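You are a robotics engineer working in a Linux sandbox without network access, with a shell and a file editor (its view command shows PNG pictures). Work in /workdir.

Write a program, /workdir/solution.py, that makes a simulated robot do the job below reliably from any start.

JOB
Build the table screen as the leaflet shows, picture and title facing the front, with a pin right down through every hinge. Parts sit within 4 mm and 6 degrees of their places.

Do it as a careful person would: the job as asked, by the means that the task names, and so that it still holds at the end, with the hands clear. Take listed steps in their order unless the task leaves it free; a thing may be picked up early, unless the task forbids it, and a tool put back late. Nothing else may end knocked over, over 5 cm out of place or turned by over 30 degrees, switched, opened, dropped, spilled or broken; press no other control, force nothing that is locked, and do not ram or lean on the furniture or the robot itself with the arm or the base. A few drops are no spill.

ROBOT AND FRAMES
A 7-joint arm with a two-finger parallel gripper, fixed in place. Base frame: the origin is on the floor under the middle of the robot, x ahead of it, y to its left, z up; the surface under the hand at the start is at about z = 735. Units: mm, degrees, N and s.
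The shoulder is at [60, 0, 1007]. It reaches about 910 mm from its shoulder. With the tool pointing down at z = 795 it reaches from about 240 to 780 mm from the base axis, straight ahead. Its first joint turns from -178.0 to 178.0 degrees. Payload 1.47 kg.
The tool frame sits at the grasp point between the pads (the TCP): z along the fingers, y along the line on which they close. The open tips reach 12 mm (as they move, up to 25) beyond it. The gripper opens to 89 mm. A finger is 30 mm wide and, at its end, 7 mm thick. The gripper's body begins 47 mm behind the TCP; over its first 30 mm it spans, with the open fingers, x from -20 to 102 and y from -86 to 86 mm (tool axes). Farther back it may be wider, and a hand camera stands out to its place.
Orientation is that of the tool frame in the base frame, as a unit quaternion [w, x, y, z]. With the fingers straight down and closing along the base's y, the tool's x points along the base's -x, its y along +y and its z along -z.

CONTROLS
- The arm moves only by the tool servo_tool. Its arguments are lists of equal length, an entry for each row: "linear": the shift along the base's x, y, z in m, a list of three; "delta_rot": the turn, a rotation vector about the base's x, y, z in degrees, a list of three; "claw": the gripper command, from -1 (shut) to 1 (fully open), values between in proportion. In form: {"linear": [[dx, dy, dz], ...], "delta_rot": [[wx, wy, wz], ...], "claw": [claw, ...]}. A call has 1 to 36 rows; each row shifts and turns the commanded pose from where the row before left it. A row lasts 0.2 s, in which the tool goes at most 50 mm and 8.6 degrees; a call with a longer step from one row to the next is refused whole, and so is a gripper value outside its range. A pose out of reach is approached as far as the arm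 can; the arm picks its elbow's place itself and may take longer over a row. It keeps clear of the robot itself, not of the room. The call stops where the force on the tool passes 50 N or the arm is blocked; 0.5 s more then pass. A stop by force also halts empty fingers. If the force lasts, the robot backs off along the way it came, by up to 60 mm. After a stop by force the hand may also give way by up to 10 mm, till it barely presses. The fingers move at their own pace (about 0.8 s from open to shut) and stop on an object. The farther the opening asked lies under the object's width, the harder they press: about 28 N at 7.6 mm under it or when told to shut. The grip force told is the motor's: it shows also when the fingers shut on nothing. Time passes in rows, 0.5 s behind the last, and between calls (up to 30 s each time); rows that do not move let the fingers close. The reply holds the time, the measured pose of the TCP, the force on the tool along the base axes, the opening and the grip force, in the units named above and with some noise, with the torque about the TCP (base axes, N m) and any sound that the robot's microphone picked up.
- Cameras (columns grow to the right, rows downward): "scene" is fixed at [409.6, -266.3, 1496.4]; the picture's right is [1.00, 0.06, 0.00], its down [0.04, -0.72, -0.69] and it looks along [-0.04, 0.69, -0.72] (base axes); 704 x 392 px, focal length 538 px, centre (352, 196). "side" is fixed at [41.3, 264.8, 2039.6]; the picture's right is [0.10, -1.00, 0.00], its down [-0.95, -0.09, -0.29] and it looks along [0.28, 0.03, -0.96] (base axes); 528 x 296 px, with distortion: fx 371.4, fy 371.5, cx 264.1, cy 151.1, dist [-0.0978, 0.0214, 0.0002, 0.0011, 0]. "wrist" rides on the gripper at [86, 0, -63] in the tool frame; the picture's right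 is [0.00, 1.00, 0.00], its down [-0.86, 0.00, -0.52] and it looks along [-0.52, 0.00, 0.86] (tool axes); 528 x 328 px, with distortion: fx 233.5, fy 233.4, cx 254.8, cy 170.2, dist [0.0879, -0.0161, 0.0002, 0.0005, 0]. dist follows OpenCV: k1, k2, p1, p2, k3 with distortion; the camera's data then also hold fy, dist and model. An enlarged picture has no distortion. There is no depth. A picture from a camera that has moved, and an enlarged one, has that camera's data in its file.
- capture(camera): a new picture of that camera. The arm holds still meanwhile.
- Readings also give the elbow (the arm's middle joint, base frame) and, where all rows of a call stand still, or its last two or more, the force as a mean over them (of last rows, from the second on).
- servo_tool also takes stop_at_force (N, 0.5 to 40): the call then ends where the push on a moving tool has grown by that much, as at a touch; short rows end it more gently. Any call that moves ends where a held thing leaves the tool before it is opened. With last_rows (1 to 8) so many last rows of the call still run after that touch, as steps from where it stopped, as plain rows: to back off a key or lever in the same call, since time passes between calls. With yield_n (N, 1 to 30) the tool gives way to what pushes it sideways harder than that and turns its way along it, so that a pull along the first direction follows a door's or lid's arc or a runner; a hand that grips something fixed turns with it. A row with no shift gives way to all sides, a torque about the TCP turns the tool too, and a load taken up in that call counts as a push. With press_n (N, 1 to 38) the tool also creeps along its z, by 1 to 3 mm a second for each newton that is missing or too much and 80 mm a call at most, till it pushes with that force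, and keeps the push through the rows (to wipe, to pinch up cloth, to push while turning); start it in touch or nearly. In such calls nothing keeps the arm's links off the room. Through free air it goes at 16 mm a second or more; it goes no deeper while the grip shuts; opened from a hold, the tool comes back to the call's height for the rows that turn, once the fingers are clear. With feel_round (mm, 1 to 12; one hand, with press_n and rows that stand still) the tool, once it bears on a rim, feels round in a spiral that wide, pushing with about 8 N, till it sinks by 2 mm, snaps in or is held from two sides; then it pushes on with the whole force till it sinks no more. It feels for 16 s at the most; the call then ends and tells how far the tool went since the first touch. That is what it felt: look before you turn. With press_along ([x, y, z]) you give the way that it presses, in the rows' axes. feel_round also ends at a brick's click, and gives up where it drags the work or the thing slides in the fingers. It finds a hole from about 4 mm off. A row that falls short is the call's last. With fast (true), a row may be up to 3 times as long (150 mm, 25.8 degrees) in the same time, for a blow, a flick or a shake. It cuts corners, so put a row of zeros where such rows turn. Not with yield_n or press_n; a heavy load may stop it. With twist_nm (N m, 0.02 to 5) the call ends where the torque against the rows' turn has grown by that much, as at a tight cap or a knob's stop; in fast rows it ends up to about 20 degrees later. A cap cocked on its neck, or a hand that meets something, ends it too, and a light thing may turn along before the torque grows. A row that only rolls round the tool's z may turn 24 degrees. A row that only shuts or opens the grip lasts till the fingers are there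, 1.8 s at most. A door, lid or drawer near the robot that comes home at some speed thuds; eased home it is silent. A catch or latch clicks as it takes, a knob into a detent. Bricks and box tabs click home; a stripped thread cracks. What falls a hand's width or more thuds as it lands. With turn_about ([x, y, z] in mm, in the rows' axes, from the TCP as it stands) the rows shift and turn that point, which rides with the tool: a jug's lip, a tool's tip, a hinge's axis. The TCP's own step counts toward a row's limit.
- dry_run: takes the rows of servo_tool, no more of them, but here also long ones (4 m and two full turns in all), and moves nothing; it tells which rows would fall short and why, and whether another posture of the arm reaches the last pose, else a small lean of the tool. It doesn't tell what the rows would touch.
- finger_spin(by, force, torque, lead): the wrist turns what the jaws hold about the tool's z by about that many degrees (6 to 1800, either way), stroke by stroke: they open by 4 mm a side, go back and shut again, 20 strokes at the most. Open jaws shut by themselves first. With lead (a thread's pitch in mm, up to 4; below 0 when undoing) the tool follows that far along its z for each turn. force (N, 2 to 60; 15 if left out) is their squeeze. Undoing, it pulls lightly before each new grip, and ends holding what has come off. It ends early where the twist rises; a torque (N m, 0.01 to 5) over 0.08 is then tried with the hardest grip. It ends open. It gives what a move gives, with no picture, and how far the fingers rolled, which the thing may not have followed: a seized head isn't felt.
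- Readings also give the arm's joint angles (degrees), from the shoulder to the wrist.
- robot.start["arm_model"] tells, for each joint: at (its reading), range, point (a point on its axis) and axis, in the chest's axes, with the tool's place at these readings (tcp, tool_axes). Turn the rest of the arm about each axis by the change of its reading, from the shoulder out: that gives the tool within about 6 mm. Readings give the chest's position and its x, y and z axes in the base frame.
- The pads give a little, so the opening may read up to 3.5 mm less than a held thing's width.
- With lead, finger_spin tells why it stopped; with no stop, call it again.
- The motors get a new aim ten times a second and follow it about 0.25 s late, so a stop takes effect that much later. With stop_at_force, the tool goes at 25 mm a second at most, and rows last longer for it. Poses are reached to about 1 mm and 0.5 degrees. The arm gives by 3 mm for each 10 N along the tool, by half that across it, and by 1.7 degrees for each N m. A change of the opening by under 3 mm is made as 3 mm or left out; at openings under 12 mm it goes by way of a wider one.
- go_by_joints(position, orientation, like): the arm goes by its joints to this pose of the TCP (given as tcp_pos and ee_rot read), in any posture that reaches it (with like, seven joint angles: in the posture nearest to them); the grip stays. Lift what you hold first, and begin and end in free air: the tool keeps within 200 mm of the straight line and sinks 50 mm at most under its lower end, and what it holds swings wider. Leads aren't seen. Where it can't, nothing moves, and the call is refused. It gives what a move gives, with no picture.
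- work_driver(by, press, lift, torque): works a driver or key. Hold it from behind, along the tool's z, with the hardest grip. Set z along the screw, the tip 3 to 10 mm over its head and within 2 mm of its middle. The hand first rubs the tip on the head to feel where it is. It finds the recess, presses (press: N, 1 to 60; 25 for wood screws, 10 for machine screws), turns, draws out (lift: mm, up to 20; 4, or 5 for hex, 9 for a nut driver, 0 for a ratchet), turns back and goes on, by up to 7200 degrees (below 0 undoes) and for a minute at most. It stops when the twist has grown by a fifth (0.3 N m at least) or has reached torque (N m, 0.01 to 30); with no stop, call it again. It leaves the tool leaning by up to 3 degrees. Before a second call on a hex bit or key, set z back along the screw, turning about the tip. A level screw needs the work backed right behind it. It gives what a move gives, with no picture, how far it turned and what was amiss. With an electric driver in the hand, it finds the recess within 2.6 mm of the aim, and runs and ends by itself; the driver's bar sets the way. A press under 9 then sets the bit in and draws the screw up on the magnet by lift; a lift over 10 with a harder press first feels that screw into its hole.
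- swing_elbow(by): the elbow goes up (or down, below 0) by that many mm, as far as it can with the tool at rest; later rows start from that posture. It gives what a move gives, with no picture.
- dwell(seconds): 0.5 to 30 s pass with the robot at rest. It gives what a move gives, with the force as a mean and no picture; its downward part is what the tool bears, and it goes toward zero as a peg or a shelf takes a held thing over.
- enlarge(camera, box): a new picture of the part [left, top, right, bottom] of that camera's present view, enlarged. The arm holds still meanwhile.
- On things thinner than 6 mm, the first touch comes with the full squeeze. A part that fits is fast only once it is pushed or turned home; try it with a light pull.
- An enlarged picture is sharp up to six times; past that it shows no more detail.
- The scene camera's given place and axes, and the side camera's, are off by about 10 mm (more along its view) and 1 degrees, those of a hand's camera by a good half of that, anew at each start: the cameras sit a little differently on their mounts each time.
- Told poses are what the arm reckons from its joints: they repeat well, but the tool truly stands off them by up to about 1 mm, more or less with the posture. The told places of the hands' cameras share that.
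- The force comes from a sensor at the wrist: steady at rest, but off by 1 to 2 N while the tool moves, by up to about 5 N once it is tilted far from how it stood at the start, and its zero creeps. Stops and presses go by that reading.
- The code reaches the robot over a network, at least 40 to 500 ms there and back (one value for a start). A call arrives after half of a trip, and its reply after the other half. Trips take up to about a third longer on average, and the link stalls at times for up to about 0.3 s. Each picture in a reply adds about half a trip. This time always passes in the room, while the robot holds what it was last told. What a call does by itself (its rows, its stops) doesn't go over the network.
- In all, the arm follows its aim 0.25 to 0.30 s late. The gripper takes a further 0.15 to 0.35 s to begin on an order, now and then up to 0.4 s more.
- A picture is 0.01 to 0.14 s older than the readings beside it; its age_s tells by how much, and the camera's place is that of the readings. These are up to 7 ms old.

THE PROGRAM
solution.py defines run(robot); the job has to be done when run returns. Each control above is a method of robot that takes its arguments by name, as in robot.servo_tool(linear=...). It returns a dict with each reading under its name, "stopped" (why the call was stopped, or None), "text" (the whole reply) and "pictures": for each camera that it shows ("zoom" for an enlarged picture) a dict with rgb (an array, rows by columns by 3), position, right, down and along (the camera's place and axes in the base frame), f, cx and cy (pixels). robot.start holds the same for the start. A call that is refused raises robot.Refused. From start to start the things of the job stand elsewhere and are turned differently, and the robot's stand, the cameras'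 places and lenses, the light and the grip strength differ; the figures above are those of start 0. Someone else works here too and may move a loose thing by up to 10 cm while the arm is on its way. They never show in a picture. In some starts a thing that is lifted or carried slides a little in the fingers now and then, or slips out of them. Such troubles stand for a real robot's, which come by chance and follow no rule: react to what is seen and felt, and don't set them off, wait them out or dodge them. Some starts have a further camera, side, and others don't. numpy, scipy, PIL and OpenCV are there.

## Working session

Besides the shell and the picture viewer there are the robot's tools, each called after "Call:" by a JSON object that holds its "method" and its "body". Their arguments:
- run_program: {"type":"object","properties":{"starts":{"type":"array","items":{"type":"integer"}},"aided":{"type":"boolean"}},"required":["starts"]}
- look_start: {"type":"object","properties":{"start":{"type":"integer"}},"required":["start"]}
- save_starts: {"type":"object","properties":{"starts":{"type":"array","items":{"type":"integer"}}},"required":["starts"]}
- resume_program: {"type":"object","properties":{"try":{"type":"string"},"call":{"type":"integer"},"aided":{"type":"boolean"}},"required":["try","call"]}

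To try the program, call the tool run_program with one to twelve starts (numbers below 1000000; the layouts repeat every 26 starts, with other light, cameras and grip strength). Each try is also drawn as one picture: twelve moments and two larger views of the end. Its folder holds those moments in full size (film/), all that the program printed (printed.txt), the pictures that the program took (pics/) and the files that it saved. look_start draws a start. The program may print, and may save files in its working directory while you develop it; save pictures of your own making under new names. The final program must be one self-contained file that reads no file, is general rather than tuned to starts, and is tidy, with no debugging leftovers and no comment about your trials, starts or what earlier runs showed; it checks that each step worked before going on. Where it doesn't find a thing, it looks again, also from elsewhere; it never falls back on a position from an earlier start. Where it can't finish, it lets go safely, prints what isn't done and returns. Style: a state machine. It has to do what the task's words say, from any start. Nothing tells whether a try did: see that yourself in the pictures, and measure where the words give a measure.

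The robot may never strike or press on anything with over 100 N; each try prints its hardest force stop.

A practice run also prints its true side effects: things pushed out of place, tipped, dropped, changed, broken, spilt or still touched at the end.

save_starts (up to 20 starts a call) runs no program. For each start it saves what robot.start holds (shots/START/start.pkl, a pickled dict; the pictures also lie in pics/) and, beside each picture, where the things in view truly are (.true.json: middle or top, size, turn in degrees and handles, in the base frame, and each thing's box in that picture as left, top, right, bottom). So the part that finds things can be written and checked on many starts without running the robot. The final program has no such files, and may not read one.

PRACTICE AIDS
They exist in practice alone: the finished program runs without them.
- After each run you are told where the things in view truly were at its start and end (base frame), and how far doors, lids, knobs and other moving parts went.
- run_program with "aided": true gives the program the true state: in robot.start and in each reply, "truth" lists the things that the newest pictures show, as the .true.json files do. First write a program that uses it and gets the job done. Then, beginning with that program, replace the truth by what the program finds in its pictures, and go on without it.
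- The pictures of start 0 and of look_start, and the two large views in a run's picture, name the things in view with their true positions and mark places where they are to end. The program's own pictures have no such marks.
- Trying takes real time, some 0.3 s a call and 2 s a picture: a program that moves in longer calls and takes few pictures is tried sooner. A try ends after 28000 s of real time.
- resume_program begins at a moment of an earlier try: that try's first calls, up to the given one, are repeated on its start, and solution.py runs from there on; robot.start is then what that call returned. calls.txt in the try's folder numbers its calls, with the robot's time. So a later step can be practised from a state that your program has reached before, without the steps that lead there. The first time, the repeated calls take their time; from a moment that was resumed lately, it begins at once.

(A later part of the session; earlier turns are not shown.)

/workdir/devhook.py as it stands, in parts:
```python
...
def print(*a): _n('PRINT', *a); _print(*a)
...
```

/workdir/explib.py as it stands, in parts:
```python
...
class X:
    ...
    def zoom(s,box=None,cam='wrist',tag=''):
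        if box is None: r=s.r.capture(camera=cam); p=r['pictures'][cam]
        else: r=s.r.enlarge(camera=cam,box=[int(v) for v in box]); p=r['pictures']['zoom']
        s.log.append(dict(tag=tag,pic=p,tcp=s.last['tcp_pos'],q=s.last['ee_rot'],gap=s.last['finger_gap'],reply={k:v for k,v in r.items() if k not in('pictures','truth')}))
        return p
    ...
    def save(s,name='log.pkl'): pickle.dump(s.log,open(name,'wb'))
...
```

Call:
{"method": "run_program", "body": {"starts": [154,155,156,157,158,159,160,161,162,163,164,165]}}

```text
start 154: the program ran to its end; ended at 655 s after 310 calls; force stops 0; side effects: none; picture: runs/044_start154/film.png
truly, at the start (base frame, mm): purple screen leaf middle [634.0, 59.0, 803.0], turned -45.0 degrees; blue screen leaf middle [281.0, 532.0, 803.0], turned -45.0 degrees; teal screen leaf middle [751.0, 62.0, 803.0], turned -45.0 degrees; green screen leaf middle [404.0, 536.0, 803.0], turned -45.0 degrees; orange screen leaf middle [277.0, 416.0, 803.0], turned -45.0 degrees; red screen leaf middle [748.0, 193.0, 803.0], turned -45.0 degrees; hinge pin middle [339.0, 322.0, 797.0], turned -45.0 degrees; hinge pin middle [366.0, 295.0, 797.0], turned -45.0 degrees; hinge pin middle [392.0, 268.0, 797.0], turned -45.0 degrees; hinge pin middle [419.0, 241.0, 797.0], turned -45.0 degrees; hinge pin middle [446.0, 214.0, 797.0], turned -45.0 degrees; title plate middle [532.0, 140.0, 759.0], turned -45.0 degrees; screen board middle [521.0, 306.0, 782.0], turned -45.0 degrees; slate plinth middle [560.0, 345.0, 762.0], turned -45.0 degrees
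truly, at the end (base frame, mm): purple screen leaf middle [481.0, 439.0, 821.0], turned -70.0 degrees; blue screen leaf middle [515.0, 407.0, 821.0], turned -20.0 degrees; teal screen leaf middle [551.0, 372.0, 821.0], turned -70.0 degrees; green screen leaf middle [587.0, 336.0, 821.0], turned -20.0 degrees; orange screen leaf middle [623.0, 300.0, 821.0], turned -70.0 degrees; red screen leaf middle [654.0, 266.0, 821.0], turned -20.0 degrees; hinge pin middle [613.0, 326.0, 845.0], turned -44.0 degrees; hinge pin middle [633.0, 274.0, 845.0], turned -45.0 degrees; hinge pin middle [561.0, 345.0, 845.0], turned -45.0 degrees; hinge pin middle [489.0, 417.0, 845.0], turned -45.0 degrees; hinge pin middle [541.0, 398.0, 845.0], turned -45.0 degrees; title plate middle [537.0, 322.0, 777.0], turned -45.0 degrees; slate plinth middle [560.0, 345.0, 762.0], turned -45.0 degrees; screen board middle [521.0, 306.0, 782.0], turned -45.0 degrees; screen leaflet middle [762.0, 511.0, 868.0], turned -42.0 degrees
The screen is built.

start 155: the program ran to its end; ended at 690 s after 317 calls; force stops 0; side effects: none; picture: runs/044_start155/film.png
truly, at the start (base frame, mm): purple screen leaf middle [563.0, 130.0, 803.0], turned -45.0 degrees; blue screen leaf middle [210.0, 603.0, 803.0], turned -45.0 degrees; teal screen leaf middle [680.0, 133.0, 803.0], turned -45.0 degrees; green screen leaf middle [334.0, 607.0, 803.0], turned -45.0 degrees; orange screen leaf middle [206.0, 486.0, 803.0], turned -45.0 degrees; red screen leaf middle [677.0, 263.0, 803.0], turned -45.0 degrees; hinge pin middle [268.0, 392.0, 797.0], turned -45.0 degrees; hinge pin middle [295.0, 366.0, 797.0], turned -45.0 degrees; hinge pin middle [322.0, 339.0, 797.0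], turned -45.0 degrees; hinge pin middle [349.0, 312.0, 797.0], turned -45.0 degrees; hinge pin middle [375.0, 285.0, 797.0], turned -45.0 degrees; title plate middle [461.0, 211.0, 759.0], turned -45.0 degrees; screen board middle [450.0, 377.0, 782.0], turned -45.0 degrees; slate plinth middle [489.0, 416.0, 762.0], turned -45.0 degrees
truly, at the end (base frame, mm): purple screen leaf middle [409.0, 510.0, 821.0], turned -70.0 degrees; blue screen leaf middle [444.0, 478.0, 821.0], turned -20.0 degrees; teal screen leaf middle [480.0, 443.0, 821.0], turned -69.0 degrees; green screen leaf middle [516.0, 407.0, 821.0], turned -19.0 degrees; orange screen leaf middle [552.0, 371.0, 821.0], turned -70.0 degrees; red screen leaf middle [583.0, 336.0, 821.0], turned -20.0 degrees; hinge pin middle [418.0, 488.0, 845.0], turned -44.0 degrees; hinge pin middle [561.0, 345.0, 845.0], turned -42.0 degrees; hinge pin middle [490.0, 416.0, 845.0], turned -45.0 degrees; hinge pin middle [542.0, 397.0, 845.0], turned -43.0 degrees; hinge pin middle [471.0, 469.0, 845.0], turned -44.0 degrees; title plate middle [466.0, 393.0, 777.0], turned -45.0 degrees; slate plinth middle [489.0, 416.0, 762.0], turned -45.0 degrees; screen board middle [450.0, 377.0, 782.0], turned -45.0 degrees; screen leaflet middle [586.0, 656.0, 868.0], turned -45.0 degrees
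The screen is built.

start 156: the program ran to its end; ended at 708 s after 336 calls; force stops 0; side effects: none; picture: runs/044_start156/film.png
truly, at the start (base frame, mm): purple screen leaf middle [563.0, 130.0, 803.0], turned -45.0 degrees; blue screen leaf middle [210.0, 603.0, 803.0], turned -45.0 degrees; teal screen leaf middle [680.0, 133.0, 803.0], turned -45.0 degrees; green screen leaf middle [334.0, 607.0, 803.0], turned -45.0 degrees; orange screen leaf middle [206.0, 486.0, 803.0], turned -45.0 degrees; red screen leaf middle [677.0, 263.0, 803.0], turned -45.0 degrees; hinge pin middle [268.0, 392.0, 797.0], turned -45.0 degrees; hinge pin middle [295.0, 366.0, 797.0], turned -45.0 degrees; hinge pin middle [322.0, 339.0, 797.0], turned -45.0 degrees; hinge pin middle [349.0, 312.0, 797.0], turned -45.0 degrees; hinge pin middle [375.0, 285.0, 797.0], turned -45.0 degrees; title plate middle [461.0, 211.0, 759.0], turned -45.0 degrees
truly, at the end (base frame, mm): purple screen leaf middle [410.0, 510.0, 821.0], turned -70.0 degrees; blue screen leaf middle [444.0, 478.0, 821.0], turned -20.0 degrees; teal screen leaf middle [480.0, 442.0, 821.0], turned -70.0 degrees; green screen leaf middle [516.0, 406.0, 821.0], turned -19.0 degrees; orange screen leaf middle [552.0, 370.0, 821.0], turned -70.0 degrees; red screen leaf middle [584.0, 336.0, 821.0], turned -20.0 degrees; hinge pin middle [418.0, 488.0, 845.0], turned -40.0 degrees; hinge pin middle [562.0, 344.0, 845.0], turned -45.0 degrees; hinge pin middle [471.0, 468.0, 845.0], turned -35.0 degrees; hinge pin middle [542.0, 397.0, 845.0], turned -37.0 degrees; hinge pin middle [490.0, 415.0, 845.0], turned -44.0 degrees; title plate middle [466.0, 392.0, 777.0], turned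 -45.0 degrees; slate plinth middle [489.0, 416.0, 762.0], turned -45.0 degrees; screen board middle [450.0, 377.0, 782.0], turned -45.0 degrees; screen leaflet middle [665.0, 590.0, 868.0], turned -50.0 degrees; yellow duster middle [891.0, 335.0, 751.0], its own corners [[929.0, 336.0, 736.0], [923.0, 408.0, 744.0], [906.0, 375.0, 762.0], [895.0, 215.0, 736.0]], 30% lying open
pick: stopped in row 5: the held thing left the tool; the commanded pose is now the measured one
The screen is built.

start 157: the program ran to its end; ended at 661 s after 309 calls; force stops 0; side effects: none; picture: runs/044_start157/film.png
truly, at the start (base frame, mm): purple screen leaf middle [563.0, 130.0, 803.0], turned -45.0 degrees; blue screen leaf middle [210.0, 603.0, 803.0], turned -45.0 degrees; teal screen leaf middle [680.0, 133.0, 803.0], turned -45.0 degrees; green screen leaf middle [334.0, 607.0, 803.0], turned -45.0 degrees; orange screen leaf middle [206.0, 486.0, 803.0], turned -45.0 degrees; red screen leaf middle [677.0, 263.0, 803.0], turned -45.0 degrees; hinge pin middle [268.0, 392.0, 797.0], turned -45.0 degrees; hinge pin middle [295.0, 366.0, 797.0], turned -45.0 degrees; hinge pin middle [322.0, 339.0, 797.0], turned -45.0 degrees; hinge pin middle [349.0, 312.0, 797.0], turned -45.0 degrees; hinge pin middle [375.0, 285.0, 797.0], turned -45.0 degrees; title plate middle [461.0, 211.0, 759.0], turned -45.0 degrees; screen board middle [450.0, 377.0, 782.0], turned -45.0 degrees
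truly, at the end (base frame, mm): purple screen leaf middle [410.0, 510.0, 821.0], turned -69.0 degrees; blue screen leaf middle [444.0, 478.0, 821.0], turned -20.0 degrees; teal screen leaf middle [480.0, 442.0, 821.0], turned -70.0 degrees; green screen leaf middle [516.0, 406.0, 821.0], turned -20.0 degrees; orange screen leaf middle [552.0, 370.0, 821.0], turned -70.0 degrees; red screen leaf middle [584.0, 336.0, 821.0], turned -20.0 degrees; hinge pin middle [418.0, 487.0, 845.0], turned -46.0 degrees; hinge pin middle [542.0, 397.0, 845.0], turned -36.0 degrees; hinge pin middle [562.0, 344.0, 845.0], turned -44.0 degrees; hinge pin middle [470.0, 468.0, 845.0], turned -55.0 degrees; hinge pin middle [490.0, 416.0, 845.0], turned -45.0 degrees; title plate middle [466.0, 392.0, 777.0], turned -45.0 degrees; slate plinth middle [489.0, 416.0, 762.0], turned -45.0 degrees; screen leaflet middle [690.0, 572.0, 868.0], turned -49.0 degrees; screen board middle [450.0, 377.0, 782.0], turned -45.0 degrees
The screen is built.

start 158: the program ran to its end; ended at 749 s after 311 calls; force stops 0; side effects: none; picture: runs/044_start158/film.png
truly, at the start (base frame, mm): purple screen leaf middle [563.0, 130.0, 803.0], turned -45.0 degrees; blue screen leaf middle [210.0, 603.0, 803.0], turned -45.0 degrees; teal screen leaf middle [680.0, 133.0, 803.0], turned -45.0 degrees; green screen leaf middle [334.0, 607.0, 803.0], turned -45.0 degrees; orange screen leaf middle [206.0, 486.0, 803.0], turned -45.0 degrees; red screen leaf middle [677.0, 263.0, 803.0], turned -45.0 degrees; hinge pin middle [268.0, 392.0, 797.0], turned -45.0 degrees; hinge pin middle [295.0, 366.0, 797.0], turned -45.0 degrees; hinge pin middle [322.0, 339.0, 797.0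], turned -45.0 degrees; hinge pin middle [349.0, 312.0, 797.0], turned -45.0 degrees; hinge pin middle [375.0, 285.0, 797.0], turned -45.0 degrees; title plate middle [461.0, 211.0, 759.0], turned -45.0 degrees; screen board middle [450.0, 377.0, 782.0], turned -45.0 degrees; slate plinth middle [489.0, 416.0, 762.0], turned -45.0 degrees
truly, at the end (base frame, mm): purple screen leaf middle [410.0, 510.0, 821.0], turned -69.0 degrees; blue screen leaf middle [444.0, 478.0, 821.0], turned -20.0 degrees; teal screen leaf middle [480.0, 442.0, 821.0], turned -70.0 degrees; green screen leaf middle [516.0, 406.0, 821.0], turned -19.0 degrees; orange screen leaf middle [552.0, 370.0, 821.0], turned -70.0 degrees; red screen leaf middle [583.0, 336.0, 821.0], turned -20.0 degrees; hinge pin middle [418.0, 487.0, 845.0], turned -45.0 degrees; hinge pin middle [543.0, 397.0, 845.0], turned -45.0 degrees; hinge pin middle [470.0, 469.0, 845.0], turned -44.0 degrees; hinge pin middle [562.0, 344.0, 845.0], turned -45.0 degrees; hinge pin middle [490.0, 416.0, 845.0], turned -44.0 degrees; title plate middle [466.0, 392.0, 777.0], turned -45.0 degrees; slate plinth middle [489.0, 416.0, 762.0], turned -45.0 degrees; screen board middle [450.0, 377.0, 782.0], turned -45.0 degrees; screen leaflet middle [645.0, 620.0, 868.0], turned -52.0 degrees
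The screen is built.

start 159: the program ran to its end; ended at 800 s after 323 calls; force stops 0; side effects: none; picture: runs/044_start159/film.png
truly, at the start (base frame, mm): purple screen leaf middle [528.0, 165.0, 803.0], turned -45.0 degrees; blue screen leaf middle [175.0, 639.0, 803.0], turned -45.0 degrees; teal screen leaf middle [645.0, 168.0, 803.0], turned -45.0 degrees; green screen leaf middle [298.0, 642.0, 803.0], turned -45.0 degrees; orange screen leaf middle [171.0, 522.0, 803.0], turned -45.0 degrees; red screen leaf middle [642.0, 299.0, 803.0], turned -45.0 degrees; hinge pin middle [233.0, 428.0, 797.0], turned -45.0 degrees; hinge pin middle [260.0, 401.0, 797.0], turned -45.0 degrees; hinge pin middle [286.0, 374.0, 797.0], turned -45.0 degrees; hinge pin middle [313.0, 347.0, 797.0], turned -45.0 degrees; hinge pin middle [340.0, 320.0, 797.0], turned -45.0 degrees; title plate middle [426.0, 246.0, 759.0], turned -45.0 degrees; screen board middle [415.0, 412.0, 782.0], turned -45.0 degrees; slate plinth middle [454.0, 451.0, 762.0], turned -45.0 degrees
truly, at the end (base frame, mm): purple screen leaf middle [374.0, 545.0, 821.0], turned -70.0 degrees; blue screen leaf middle [409.0, 513.0, 821.0], turned -21.0 degrees; teal screen leaf middle [445.0, 477.0, 821.0], turned -70.0 degrees; green screen leaf middle [480.0, 442.0, 821.0], turned -19.0 degrees; orange screen leaf middle [517.0, 406.0, 821.0], turned -70.0 degrees; red screen leaf middle [548.0, 372.0, 821.0], turned -20.0 degrees; hinge pin middle [435.0, 503.0, 845.0], turned -45.0 degrees; hinge pin middle [526.0, 379.0, 845.0], turned -45.0 degrees; hinge pin middle [507.0, 432.0, 845.0], turned -55.0 degrees; hinge pin middle [455.0, 451.0, 845.0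], turned -45.0 degrees; hinge pin middle [383.0, 523.0, 845.0], turned -46.0 degrees; title plate middle [430.0, 428.0, 777.0], turned -45.0 degrees; slate plinth middle [454.0, 451.0, 762.0], turned -45.0 degrees; screen board middle [415.0, 412.0, 782.0], turned -45.0 degrees; screen leaflet middle [641.0, 633.0, 868.0], turned -44.0 degrees; yellow duster middle [856.0, 370.0, 751.0], its own corners [[894.0, 371.0, 736.0], [888.0, 443.0, 744.0], [871.0, 410.0, 762.0], [860.0, 250.0, 736.0]], 30% lying open
The screen is built.

start 160: the program ran to its end; ended at 645 s after 311 calls; force stops 0; side effects: none; picture: runs/044_start160/film.png
truly, at the start (base frame, mm): purple screen leaf middle [599.0, 94.0, 803.0], turned -45.0 degrees; blue screen leaf middle [245.0, 568.0, 803.0], turned -45.0 degrees; teal screen leaf middle [716.0, 98.0, 803.0], turned -45.0 degrees; green screen leaf middle [369.0, 571.0, 803.0], turned -45.0 degrees; orange screen leaf middle [242.0, 451.0, 803.0], turned -45.0 degrees; red screen leaf middle [712.0, 228.0, 803.0], turned -45.0 degrees; hinge pin middle [303.0, 357.0, 797.0], turned -45.0 degrees; hinge pin middle [330.0, 330.0, 797.0], turned -45.0 degrees; hinge pin middle [357.0, 303.0, 797.0], turned -45.0 degrees; hinge pin middle [384.0, 276.0, 797.0], turned -45.0 degrees; hinge pin middle [411.0, 250.0, 797.0], turned -45.0 degrees; title plate middle [496.0, 175.0, 759.0], turned -45.0 degrees; screen board middle [486.0, 342.0, 782.0], turned -45.0 degrees; slate plinth middle [525.0, 380.0, 762.0], turned -45.0 degrees
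truly, at the end (base frame, mm): purple screen leaf middle [445.0, 474.0, 821.0], turned -70.0 degrees; blue screen leaf middle [480.0, 443.0, 821.0], turned -19.0 degrees; teal screen leaf middle [516.0, 407.0, 821.0], turned -70.0 degrees; green screen leaf middle [552.0, 371.0, 821.0], turned -20.0 degrees; orange screen leaf middle [587.0, 335.0, 821.0], turned -70.0 degrees; red screen leaf middle [619.0, 301.0, 821.0], turned -20.0 degrees; hinge pin middle [454.0, 452.0, 845.0], turned -45.0 degrees; hinge pin middle [597.0, 309.0, 845.0], turned -45.0 degrees; hinge pin middle [578.0, 361.0, 845.0], turned -45.0 degrees; hinge pin middle [506.0, 433.0, 845.0], turned -44.0 degrees; hinge pin middle [526.0, 380.0, 845.0], turned -44.0 degrees; title plate middle [502.0, 357.0, 777.0], turned -45.0 degrees; slate plinth middle [525.0, 380.0, 762.0], turned -45.0 degrees; screen board middle [486.0, 342.0, 782.0], turned -45.0 degrees; screen leaflet middle [688.0, 557.0, 868.0], turned -40.0 degrees
The screen is built.

start 161: the program ran to its end; ended at 699 s after 309 calls; force stops 0; side effects: none; picture: runs/044_start161/film.png
truly, at the start (base frame, mm): purple screen leaf middle [599.0, 165.0, 803.0], turned -45.0 degrees; blue screen leaf middle [245.0, 639.0, 803.0], turned -45.0 degrees; teal screen leaf middle [716.0, 168.0, 803.0], turned -45.0 degrees; green screen leaf middle [369.0, 642.0, 803.0], turned -45.0 degrees; orange screen leaf middle [242.0, 522.0, 803.0], turned -45.0 degrees; red screen leaf middle [712.0, 299.0, 803.0], turned -45.0 degrees; hinge pin middle [303.0, 428.0, 797.0], turned -45.0 degrees; hinge pin middle [330.0, 401.0, 797.0], turned -45.0 degrees; hinge pin middle [357.0, 374.0, 797.0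], turned -45.0 degrees; hinge pin middle [384.0, 347.0, 797.0], turned -45.0 degrees; hinge pin middle [411.0, 320.0, 797.0], turned -45.0 degrees; title plate middle [496.0, 246.0, 759.0], turned -45.0 degrees; screen board middle [486.0, 412.0, 782.0], turned -45.0 degrees; slate plinth middle [525.0, 451.0, 762.0], turned -45.0 degrees; screen leaflet middle [673.0, 640.0, 868.0], turned -42.0 degrees
truly, at the end (base frame, mm): purple screen leaf middle [445.0, 545.0, 821.0], turned -69.0 degrees; blue screen leaf middle [480.0, 514.0, 821.0], turned -20.0 degrees; teal screen leaf middle [515.0, 477.0, 821.0], turned -69.0 degrees; green screen leaf middle [551.0, 442.0, 821.0], turned -20.0 degrees; orange screen leaf middle [587.0, 406.0, 821.0], turned -69.0 degrees; red screen leaf middle [619.0, 371.0, 821.0], turned -21.0 degrees; hinge pin middle [454.0, 523.0, 845.0], turned -56.0 degrees; hinge pin middle [525.0, 451.0, 845.0], turned -54.0 degrees; hinge pin middle [506.0, 504.0, 845.0], turned -41.0 degrees; hinge pin middle [598.0, 380.0, 845.0], turned -45.0 degrees; hinge pin middle [577.0, 432.0, 845.0], turned -42.0 degrees; title plate middle [502.0, 428.0, 777.0], turned -45.0 degrees; slate plinth middle [525.0, 451.0, 762.0], turned -45.0 degrees; screen board middle [486.0, 412.0, 782.0], turned -45.0 degrees; screen leaflet middle [673.0, 640.0, 868.0], turned -42.0 degrees
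The screen is built.

start 162: the program ran to its end; ended at 681 s after 315 calls; force stops 0; side effects: none; picture: runs/044_start162/film.png
truly, at the start (base frame, mm): purple screen leaf middle [563.0, 59.0, 803.0], turned -45.0 degrees; blue screen leaf middle [210.0, 532.0, 803.0], turned -45.0 degrees; teal screen leaf middle [680.0, 62.0, 803.0], turned -45.0 degrees; green screen leaf middle [334.0, 536.0, 803.0], turned -45.0 degrees; orange screen leaf middle [206.0, 416.0, 803.0], turned -45.0 degrees; red screen leaf middle [677.0, 193.0, 803.0], turned -45.0 degrees; hinge pin middle [268.0, 322.0, 797.0], turned -45.0 degrees; hinge pin middle [295.0, 295.0, 797.0], turned -45.0 degrees; hinge pin middle [322.0, 268.0, 797.0], turned -45.0 degrees; hinge pin middle [349.0, 241.0, 797.0], turned -45.0 degrees; hinge pin middle [375.0, 214.0, 797.0], turned -45.0 degrees; title plate middle [461.0, 140.0, 759.0], turned -45.0 degrees; screen board middle [450.0, 306.0, 782.0], turned -45.0 degrees
truly, at the end (base frame, mm): purple screen leaf middle [410.0, 439.0, 821.0], turned -70.0 degrees; blue screen leaf middle [444.0, 407.0, 821.0], turned -20.0 degrees; teal screen leaf middle [480.0, 371.0, 821.0], turned -70.0 degrees; green screen leaf middle [516.0, 335.0, 821.0], turned -20.0 degrees; orange screen leaf middle [552.0, 300.0, 821.0], turned -70.0 degrees; red screen leaf middle [584.0, 265.0, 821.0], turned -20.0 degrees; hinge pin middle [490.0, 344.0, 845.0], turned -32.0 degrees; hinge pin middle [562.0, 274.0, 845.0], turned -53.0 degrees; hinge pin middle [470.0, 397.0, 845.0], turned -45.0 degrees; hinge pin middle [418.0, 417.0, 845.0], turned -45.0 degrees; hinge pin middle [543.0, 325.0, 845.0], turned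 -44.0 degrees; title plate middle [466.0, 322.0, 777.0], turned -45.0 degrees; slate plinth middle [489.0, 345.0, 762.0], turned -45.0 degrees; screen board middle [450.0, 306.0, 782.0], turned -45.0 degrees; screen leaflet middle [636.0, 548.0, 868.0], turned -39.0 degrees; yellow duster middle [891.0, 264.0, 751.0], its own corners [[929.0, 265.0, 736.0], [923.0, 337.0, 744.0], [906.0, 304.0, 762.0], [895.0, 144.0, 736.0]], 30% lying open
The screen is built.

start 163: the program ran to its end; ended at 664 s after 321 calls; force stops 0; side effects: none; picture: runs/044_start163/film.png
truly, at the start (base frame, mm): purple screen leaf middle [563.0, 130.0, 803.0], turned -45.0 degrees; blue screen leaf middle [210.0, 603.0, 803.0], turned -45.0 degrees; teal screen leaf middle [680.0, 133.0, 803.0], turned -45.0 degrees; green screen leaf middle [334.0, 607.0, 803.0], turned -45.0 degrees; orange screen leaf middle [206.0, 486.0, 803.0], turned -45.0 degrees; red screen leaf middle [677.0, 263.0, 803.0], turned -45.0 degrees; hinge pin middle [268.0, 392.0, 797.0], turned -45.0 degrees; hinge pin middle [295.0, 366.0, 797.0], turned -45.0 degrees; hinge pin middle [322.0, 339.0, 797.0], turned -45.0 degrees; hinge pin middle [349.0, 312.0, 797.0], turned -45.0 degrees; hinge pin middle [375.0, 285.0, 797.0], turned -45.0 degrees; title plate middle [461.0, 211.0, 759.0], turned -45.0 degrees
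truly, at the end (base frame, mm): purple screen leaf middle [410.0, 510.0, 821.0], turned -70.0 degrees; blue screen leaf middle [444.0, 478.0, 821.0], turned -19.0 degrees; teal screen leaf middle [480.0, 442.0, 821.0], turned -70.0 degrees; green screen leaf middle [516.0, 406.0, 821.0], turned -20.0 degrees; orange screen leaf middle [552.0, 370.0, 821.0], turned -69.0 degrees; red screen leaf middle [584.0, 336.0, 821.0], turned -20.0 degrees; hinge pin middle [418.0, 487.0, 845.0], turned -35.0 degrees; hinge pin middle [542.0, 396.0, 845.0], turned -43.0 degrees; hinge pin middle [490.0, 416.0, 845.0], turned -45.0 degrees; hinge pin middle [562.0, 344.0, 845.0], turned -33.0 degrees; hinge pin middle [471.0, 468.0, 845.0], turned -45.0 degrees; title plate middle [466.0, 392.0, 777.0], turned -45.0 degrees; slate plinth middle [489.0, 416.0, 762.0], turned -45.0 degrees; screen leaflet middle [639.0, 591.0, 868.0], turned -41.0 degrees; screen board middle [450.0, 377.0, 782.0], turned -45.0 degrees; yellow duster middle [891.0, 335.0, 751.0], its own corners [[929.0, 336.0, 736.0], [923.0, 408.0, 744.0], [906.0, 375.0, 762.0], [895.0, 215.0, 736.0]], 30% lying open
The screen is built.

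start 164: the program ran to its end; ended at 661 s after 310 calls; force stops 0; side effects: none; picture: runs/044_start164/film.png
truly, at the start (base frame, mm): purple screen leaf middle [599.0, 94.0, 803.0], turned -45.0 degrees; blue screen leaf middle [245.0, 568.0, 803.0], turned -45.0 degrees; teal screen leaf middle [716.0, 98.0, 803.0], turned -45.0 degrees; green screen leaf middle [369.0, 571.0, 803.0], turned -45.0 degrees; orange screen leaf middle [242.0, 451.0, 803.0], turned -45.0 degrees; red screen leaf middle [712.0, 228.0, 803.0], turned -45.0 degrees; hinge pin middle [303.0, 357.0, 797.0], turned -45.0 degrees; hinge pin middle [330.0, 330.0, 797.0], turned -45.0 degrees; hinge pin middle [357.0, 303.0, 797.0], turned -45.0 degrees; hinge pin middle [384.0, 276.0, 797.0], turned -45.0 degrees; hinge pin middle [411.0, 250.0, 797.0], turned -45.0 degrees; title plate middle [496.0, 175.0, 759.0], turned -45.0 degrees; screen board middle [486.0, 342.0, 782.0], turned -45.0 degrees; slate plinth middle [525.0, 380.0, 762.0], turned -45.0 degrees
truly, at the end (base frame, mm): purple screen leaf middle [445.0, 474.0, 821.0], turned -70.0 degrees; blue screen leaf middle [480.0, 443.0, 821.0], turned -19.0 degrees; teal screen leaf middle [515.0, 407.0, 821.0], turned -70.0 degrees; green screen leaf middle [551.0, 371.0, 821.0], turned -19.0 degrees; orange screen leaf middle [587.0, 335.0, 821.0], turned -70.0 degrees; red screen leaf middle [619.0, 301.0, 821.0], turned -20.0 degrees; hinge pin middle [506.0, 433.0, 845.0], turned -45.0 degrees; hinge pin middle [598.0, 309.0, 845.0], turned -45.0 degrees; hinge pin middle [525.0, 380.0, 845.0], turned -44.0 degrees; hinge pin middle [578.0, 361.0, 845.0], turned -44.0 degrees;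 hinge pin middle [454.0, 452.0, 845.0], turned -44.0 degrees; title plate middle [501.0, 357.0, 777.0], turned -45.0 degrees; slate plinth middle [525.0, 380.0, 762.0], turned -45.0 degrees; screen board middle [486.0, 342.0, 782.0], turned -45.0 degrees; screen leaflet middle [693.0, 558.0, 868.0], turned -50.0 degrees
The screen is built.

start 165: the program ran to its end; ended at 698 s after 313 calls; force stops 0; side effects: none; picture: runs/044_start165/film.png
truly, at the start (base frame, mm): purple screen leaf middle [599.0, 94.0, 803.0], turned -45.0 degrees; blue screen leaf middle [245.0, 568.0, 803.0], turned -45.0 degrees; teal screen leaf middle [716.0, 98.0, 803.0], turned -45.0 degrees; green screen leaf middle [369.0, 571.0, 803.0], turned -45.0 degrees; orange screen leaf middle [242.0, 451.0, 803.0], turned -45.0 degrees; red screen leaf middle [712.0, 228.0, 803.0], turned -45.0 degrees; hinge pin middle [303.0, 357.0, 797.0], turned -45.0 degrees; hinge pin middle [330.0, 330.0, 797.0], turned -45.0 degrees; hinge pin middle [357.0, 303.0, 797.0], turned -45.0 degrees; hinge pin middle [384.0, 276.0, 797.0], turned -45.0 degrees; hinge pin middle [411.0, 250.0, 797.0], turned -45.0 degrees; title plate middle [496.0, 175.0, 759.0], turned -45.0 degrees; screen board middle [486.0, 342.0, 782.0], turned -45.0 degrees; slate plinth middle [525.0, 380.0, 762.0], turned -45.0 degrees
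truly, at the end (base frame, mm): purple screen leaf middle [445.0, 474.0, 821.0], turned -70.0 degrees; blue screen leaf middle [480.0, 443.0, 821.0], turned -20.0 degrees; teal screen leaf middle [515.0, 407.0, 821.0], turned -70.0 degrees; green screen leaf middle [551.0, 371.0, 821.0], turned -20.0 degrees; orange screen leaf middle [587.0, 335.0, 821.0], turned -70.0 degrees; red screen leaf middle [619.0, 300.0, 821.0], turned -20.0 degrees; hinge pin middle [454.0, 452.0, 845.0], turned -45.0 degrees; hinge pin middle [597.0, 308.0, 845.0], turned -45.0 degrees; hinge pin middle [578.0, 361.0, 845.0], turned -44.0 degrees; hinge pin middle [506.0, 433.0, 845.0], turned -45.0 degrees; hinge pin middle [525.0, 380.0, 845.0], turned -45.0 degrees; title plate middle [501.0, 357.0, 777.0], turned -45.0 degrees; slate plinth middle [525.0, 380.0, 762.0], turned -45.0 degrees; screen board middle [486.0, 342.0, 782.0], turned -45.0 degrees; screen leaflet middle [609.0, 628.0, 868.0], turned -39.0 degrees
The screen is built.
```

View /workdir/runs/044_start156/film.png

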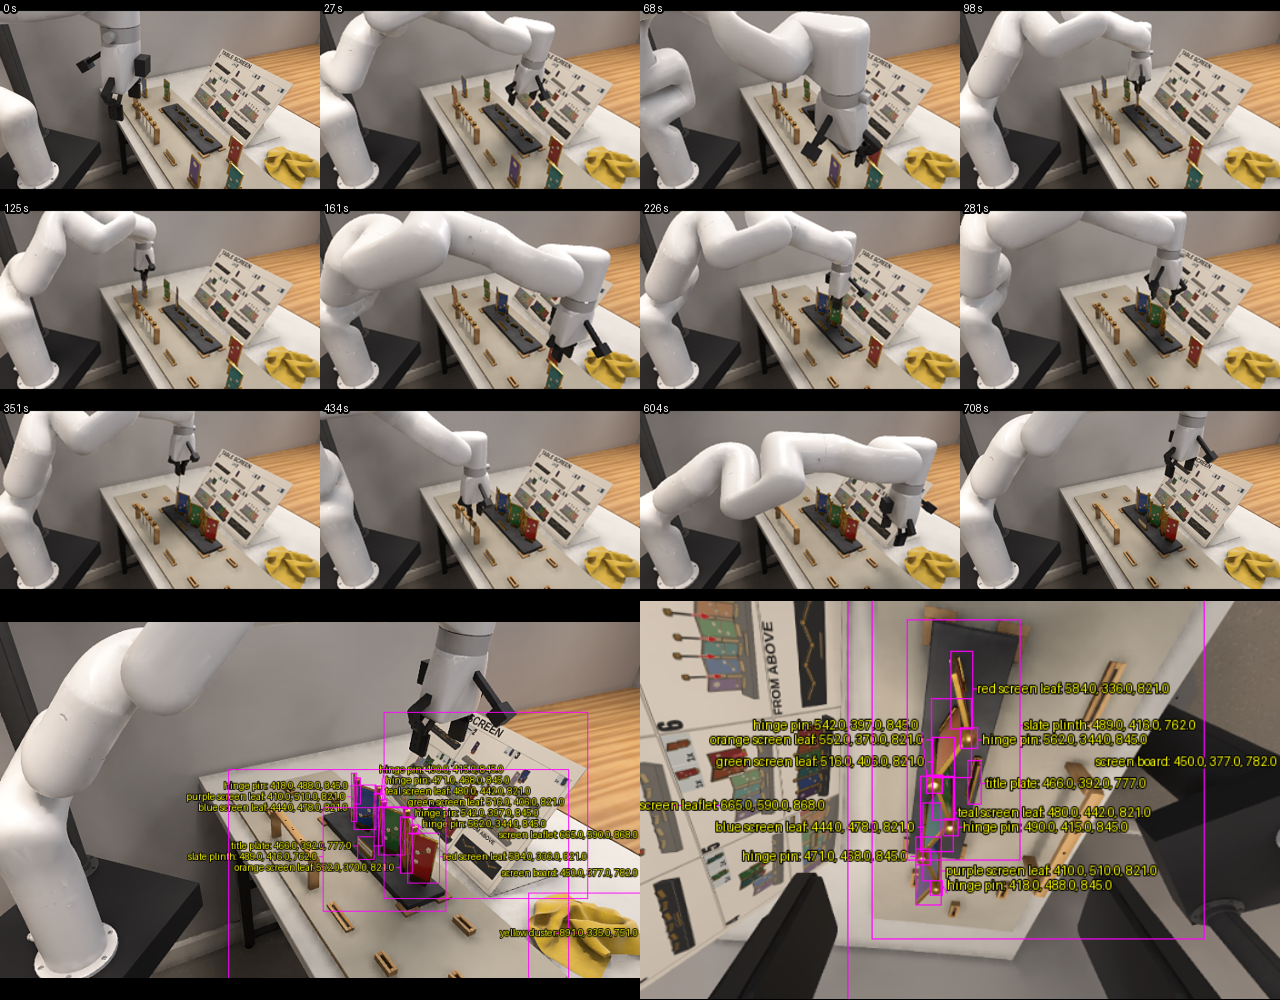

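```bash
cd /workdir && cmp solution.py final_v4.py && cmp solution.py runs/044_start165/solution.py && python3 - <<'E'
import glob, numpy as np
from PIL import Image, ImageDraw
for r in sorted(glob.glob('runs/04[34]_start*')):
    L=[l.split() for l in open(f'{r}/calls.txt')]
    seq=''.join({'servo_tool':'s','enlarge':'E','go_by_joints':'G'}.get(l[3],'?') for l in L)
    out=[];n=0
    for c in seq:
        if c=='s': n+=1
        else:
            out.append(f"{n}{c}"); n=0
    s=' '.join(out)
    import re
    print(r[-3:], 'second tries:', len(re.findall(r'8E [45]E',s)), '|', s[s.find('8E')-3:] if r[-3:] in('156','159','163','155') else '')
rs=sorted(glob.glob('runs/044_start*'))
ims=[]
for r in rs:
    p=sorted(glob.glob(r+'/pics/*zoom.png'))[-2]
    im=Image.open(p).convert('RGB').resize((528,328)); ImageDraw.Draw(im).text((4,4),r[-3:],fill=(255,255,0)); ims.append(im)
W=Image.new('RGB',(528*3,328*4))
for i,im in enumerate(ims): W.paste(im,(528*(i%3),328*(i//3)))
W.save('/tmp/ends044.png')
E
```

```text
142 second tries: 0 | 
143 second tries: 0 | 
144 second tries: 1 | 
145 second tries: 1 | 
146 second tries: 0 | 
147 second tries: 0 | 
148 second tries: 0 | 
149 second tries: 0 | 
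150 second tries: 0 | 
151 second tries: 0 | 
152 second tries: 0 | 
153 second tries: 0 | 
154 second tries: 0 | 
155 second tries: 1 | 2E 8E 7E 2E 8E 7E 2E 8E 7E 2E 8E 7E 2E 8E 7E 2E 8E 5E 7E 1E 1E 2E 8E 6E 1E 1E 2E 8E 6E 1E 1E 2E 8E 6E 1E 1E 2E 8E 6E 1E 1E 2E 8E 6E 1E 2E 1G 1E 2E 1E 2E 1E 8E 7E 1E 1E
156 second tries: 0 | 2E 8E 7E 2E 8E 7E 2E 8E 7E 2E 8E 7E 2E 8E 7E 2E 8E 7E 1E 1E 2E 8E 6E 1E 1G 1E 2E 8E 6E 1E 1E 2E 8E 6E 1E 1E 2E 8E 6E 1E 1E 2E 8E 6E 1E 2E 1E 2E 1E 2E 1E 9G 1E 1E 2E 1E 1E 2E 8E 7E 1E 1E
157 second tries: 0 | 
158 second tries: 0 | 
159 second tries: 0 | 2E 8E 7E 2E 8E 7E 2E 8E 7E 7E 2E 8E 7E 2E 8E 7E 2E 8E 7E 1E 1E 2E 8E 6E 1E 1G 1E 2E 8E 6E 1E 1E 2E 8E 6E 1E 1E 2E 8E 6E 1E 1E 2E 8E 6E 1E 2E 1G 1E 2E 1E 2E 1E 8E 7G 1E 1E 1E
160 second tries: 0 | 
161 second tries: 0 | 
162 second tries: 0 | 
163 second tries: 0 | 2E 8E 7E 2E 8E 7E 2E 8E 7E 2E 8E 7E 7E 2E 8E 7E 2E 8E 7E 1E 1E 2E 8E 6E 1E 1E 2E 1E 8E 6E 1E 1E 2E 8E 6E 1E 1E 2E 8E 6E 1E 1E 2E 8E 6E 1E 2E 1G 1E 2E 1E 2E 8E 7E 1E 1E
164 second tries: 0 | 
165 second tries: 0 | 
```

View /tmp/ends044.png

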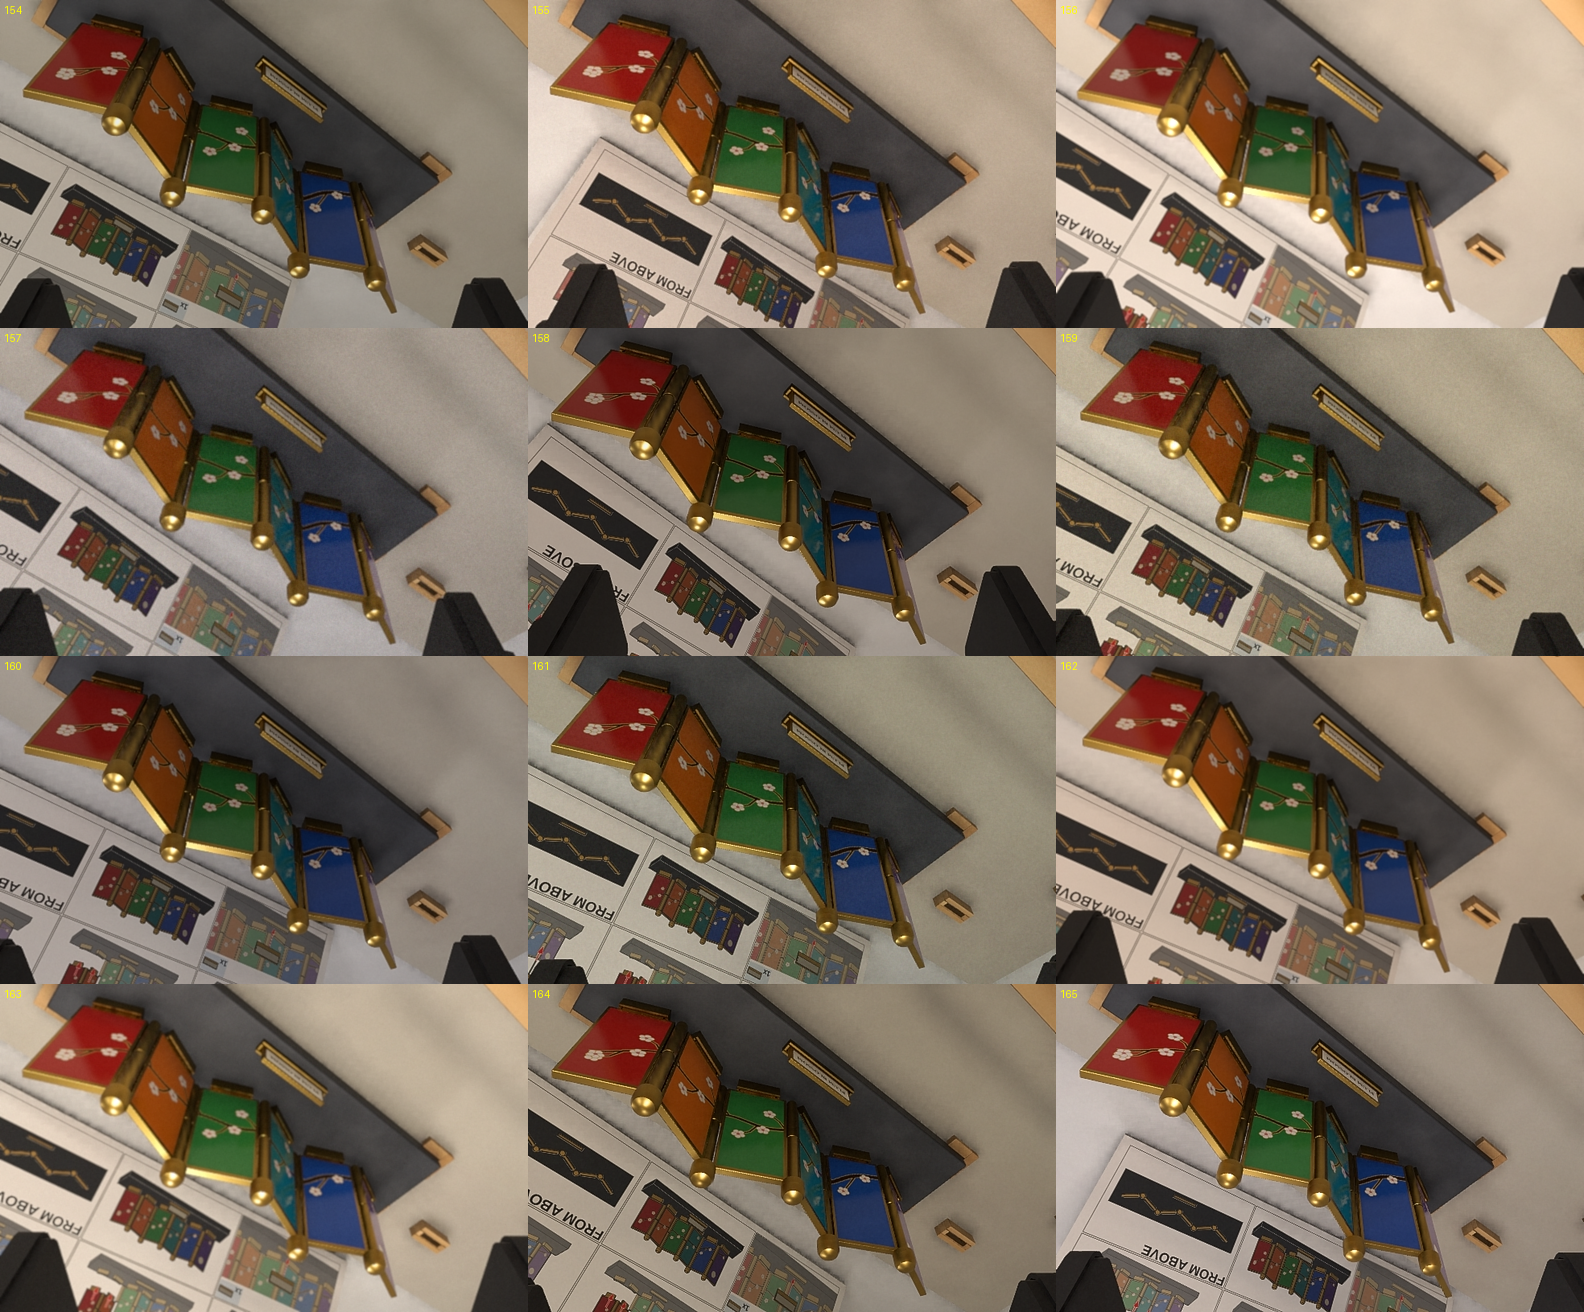

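```bash
cd /workdir && python3 - <<'E'
import glob
from PIL import Image, ImageDraw
ps=sorted(glob.glob('runs/044_start156/pics/*zoom.png'))[-11:-2]
W=Image.new('RGB',(440*3,274*3))
for i,p in enumerate(ps):
    im=Image.open(p).convert('RGB').resize((440,274)); ImageDraw.Draw(im).text((4,4),p[-12:],fill=(255,255,0)); W.paste(im,(440*(i%3),274*(i//3)))
W.save('/tmp/slip156.png')
E
```

```text
(no output)
```

View /tmp/slip156.png

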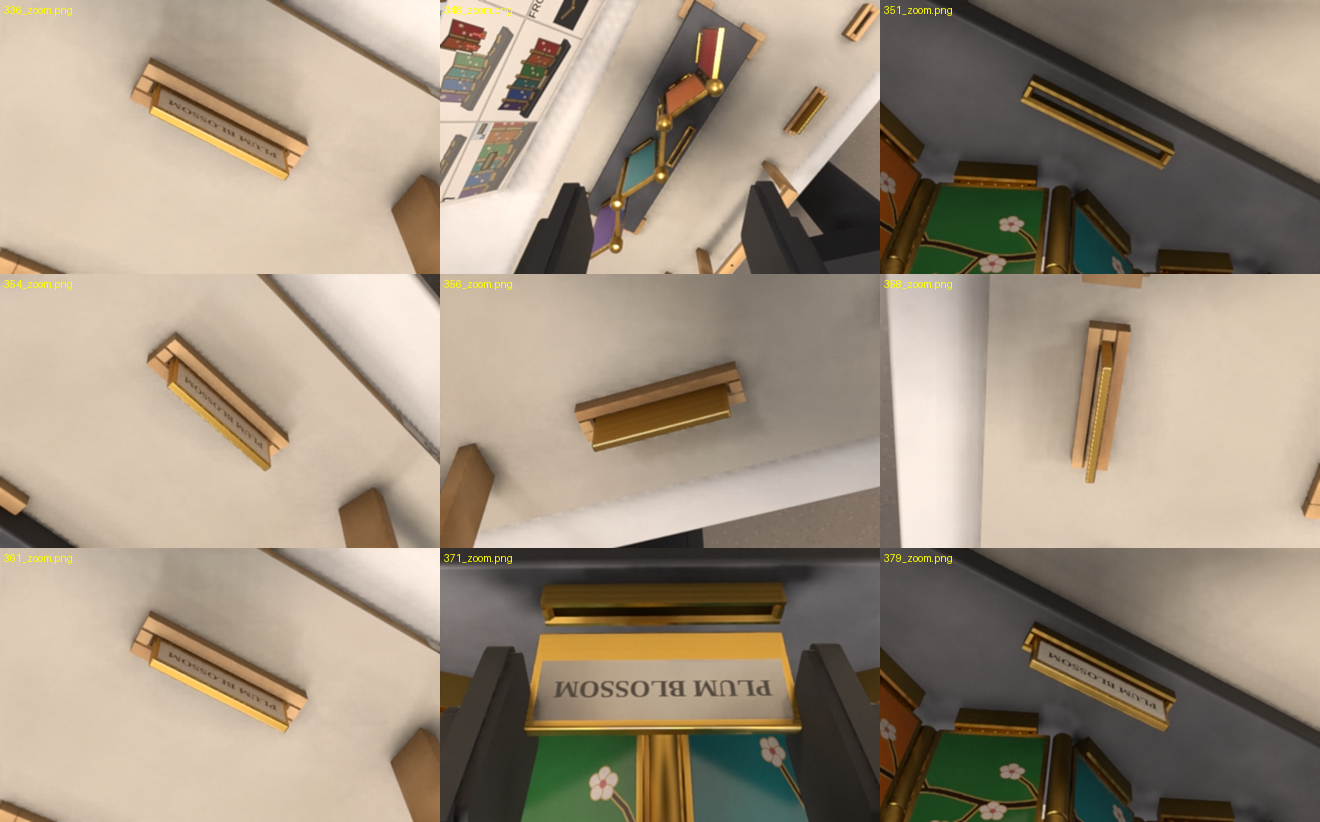

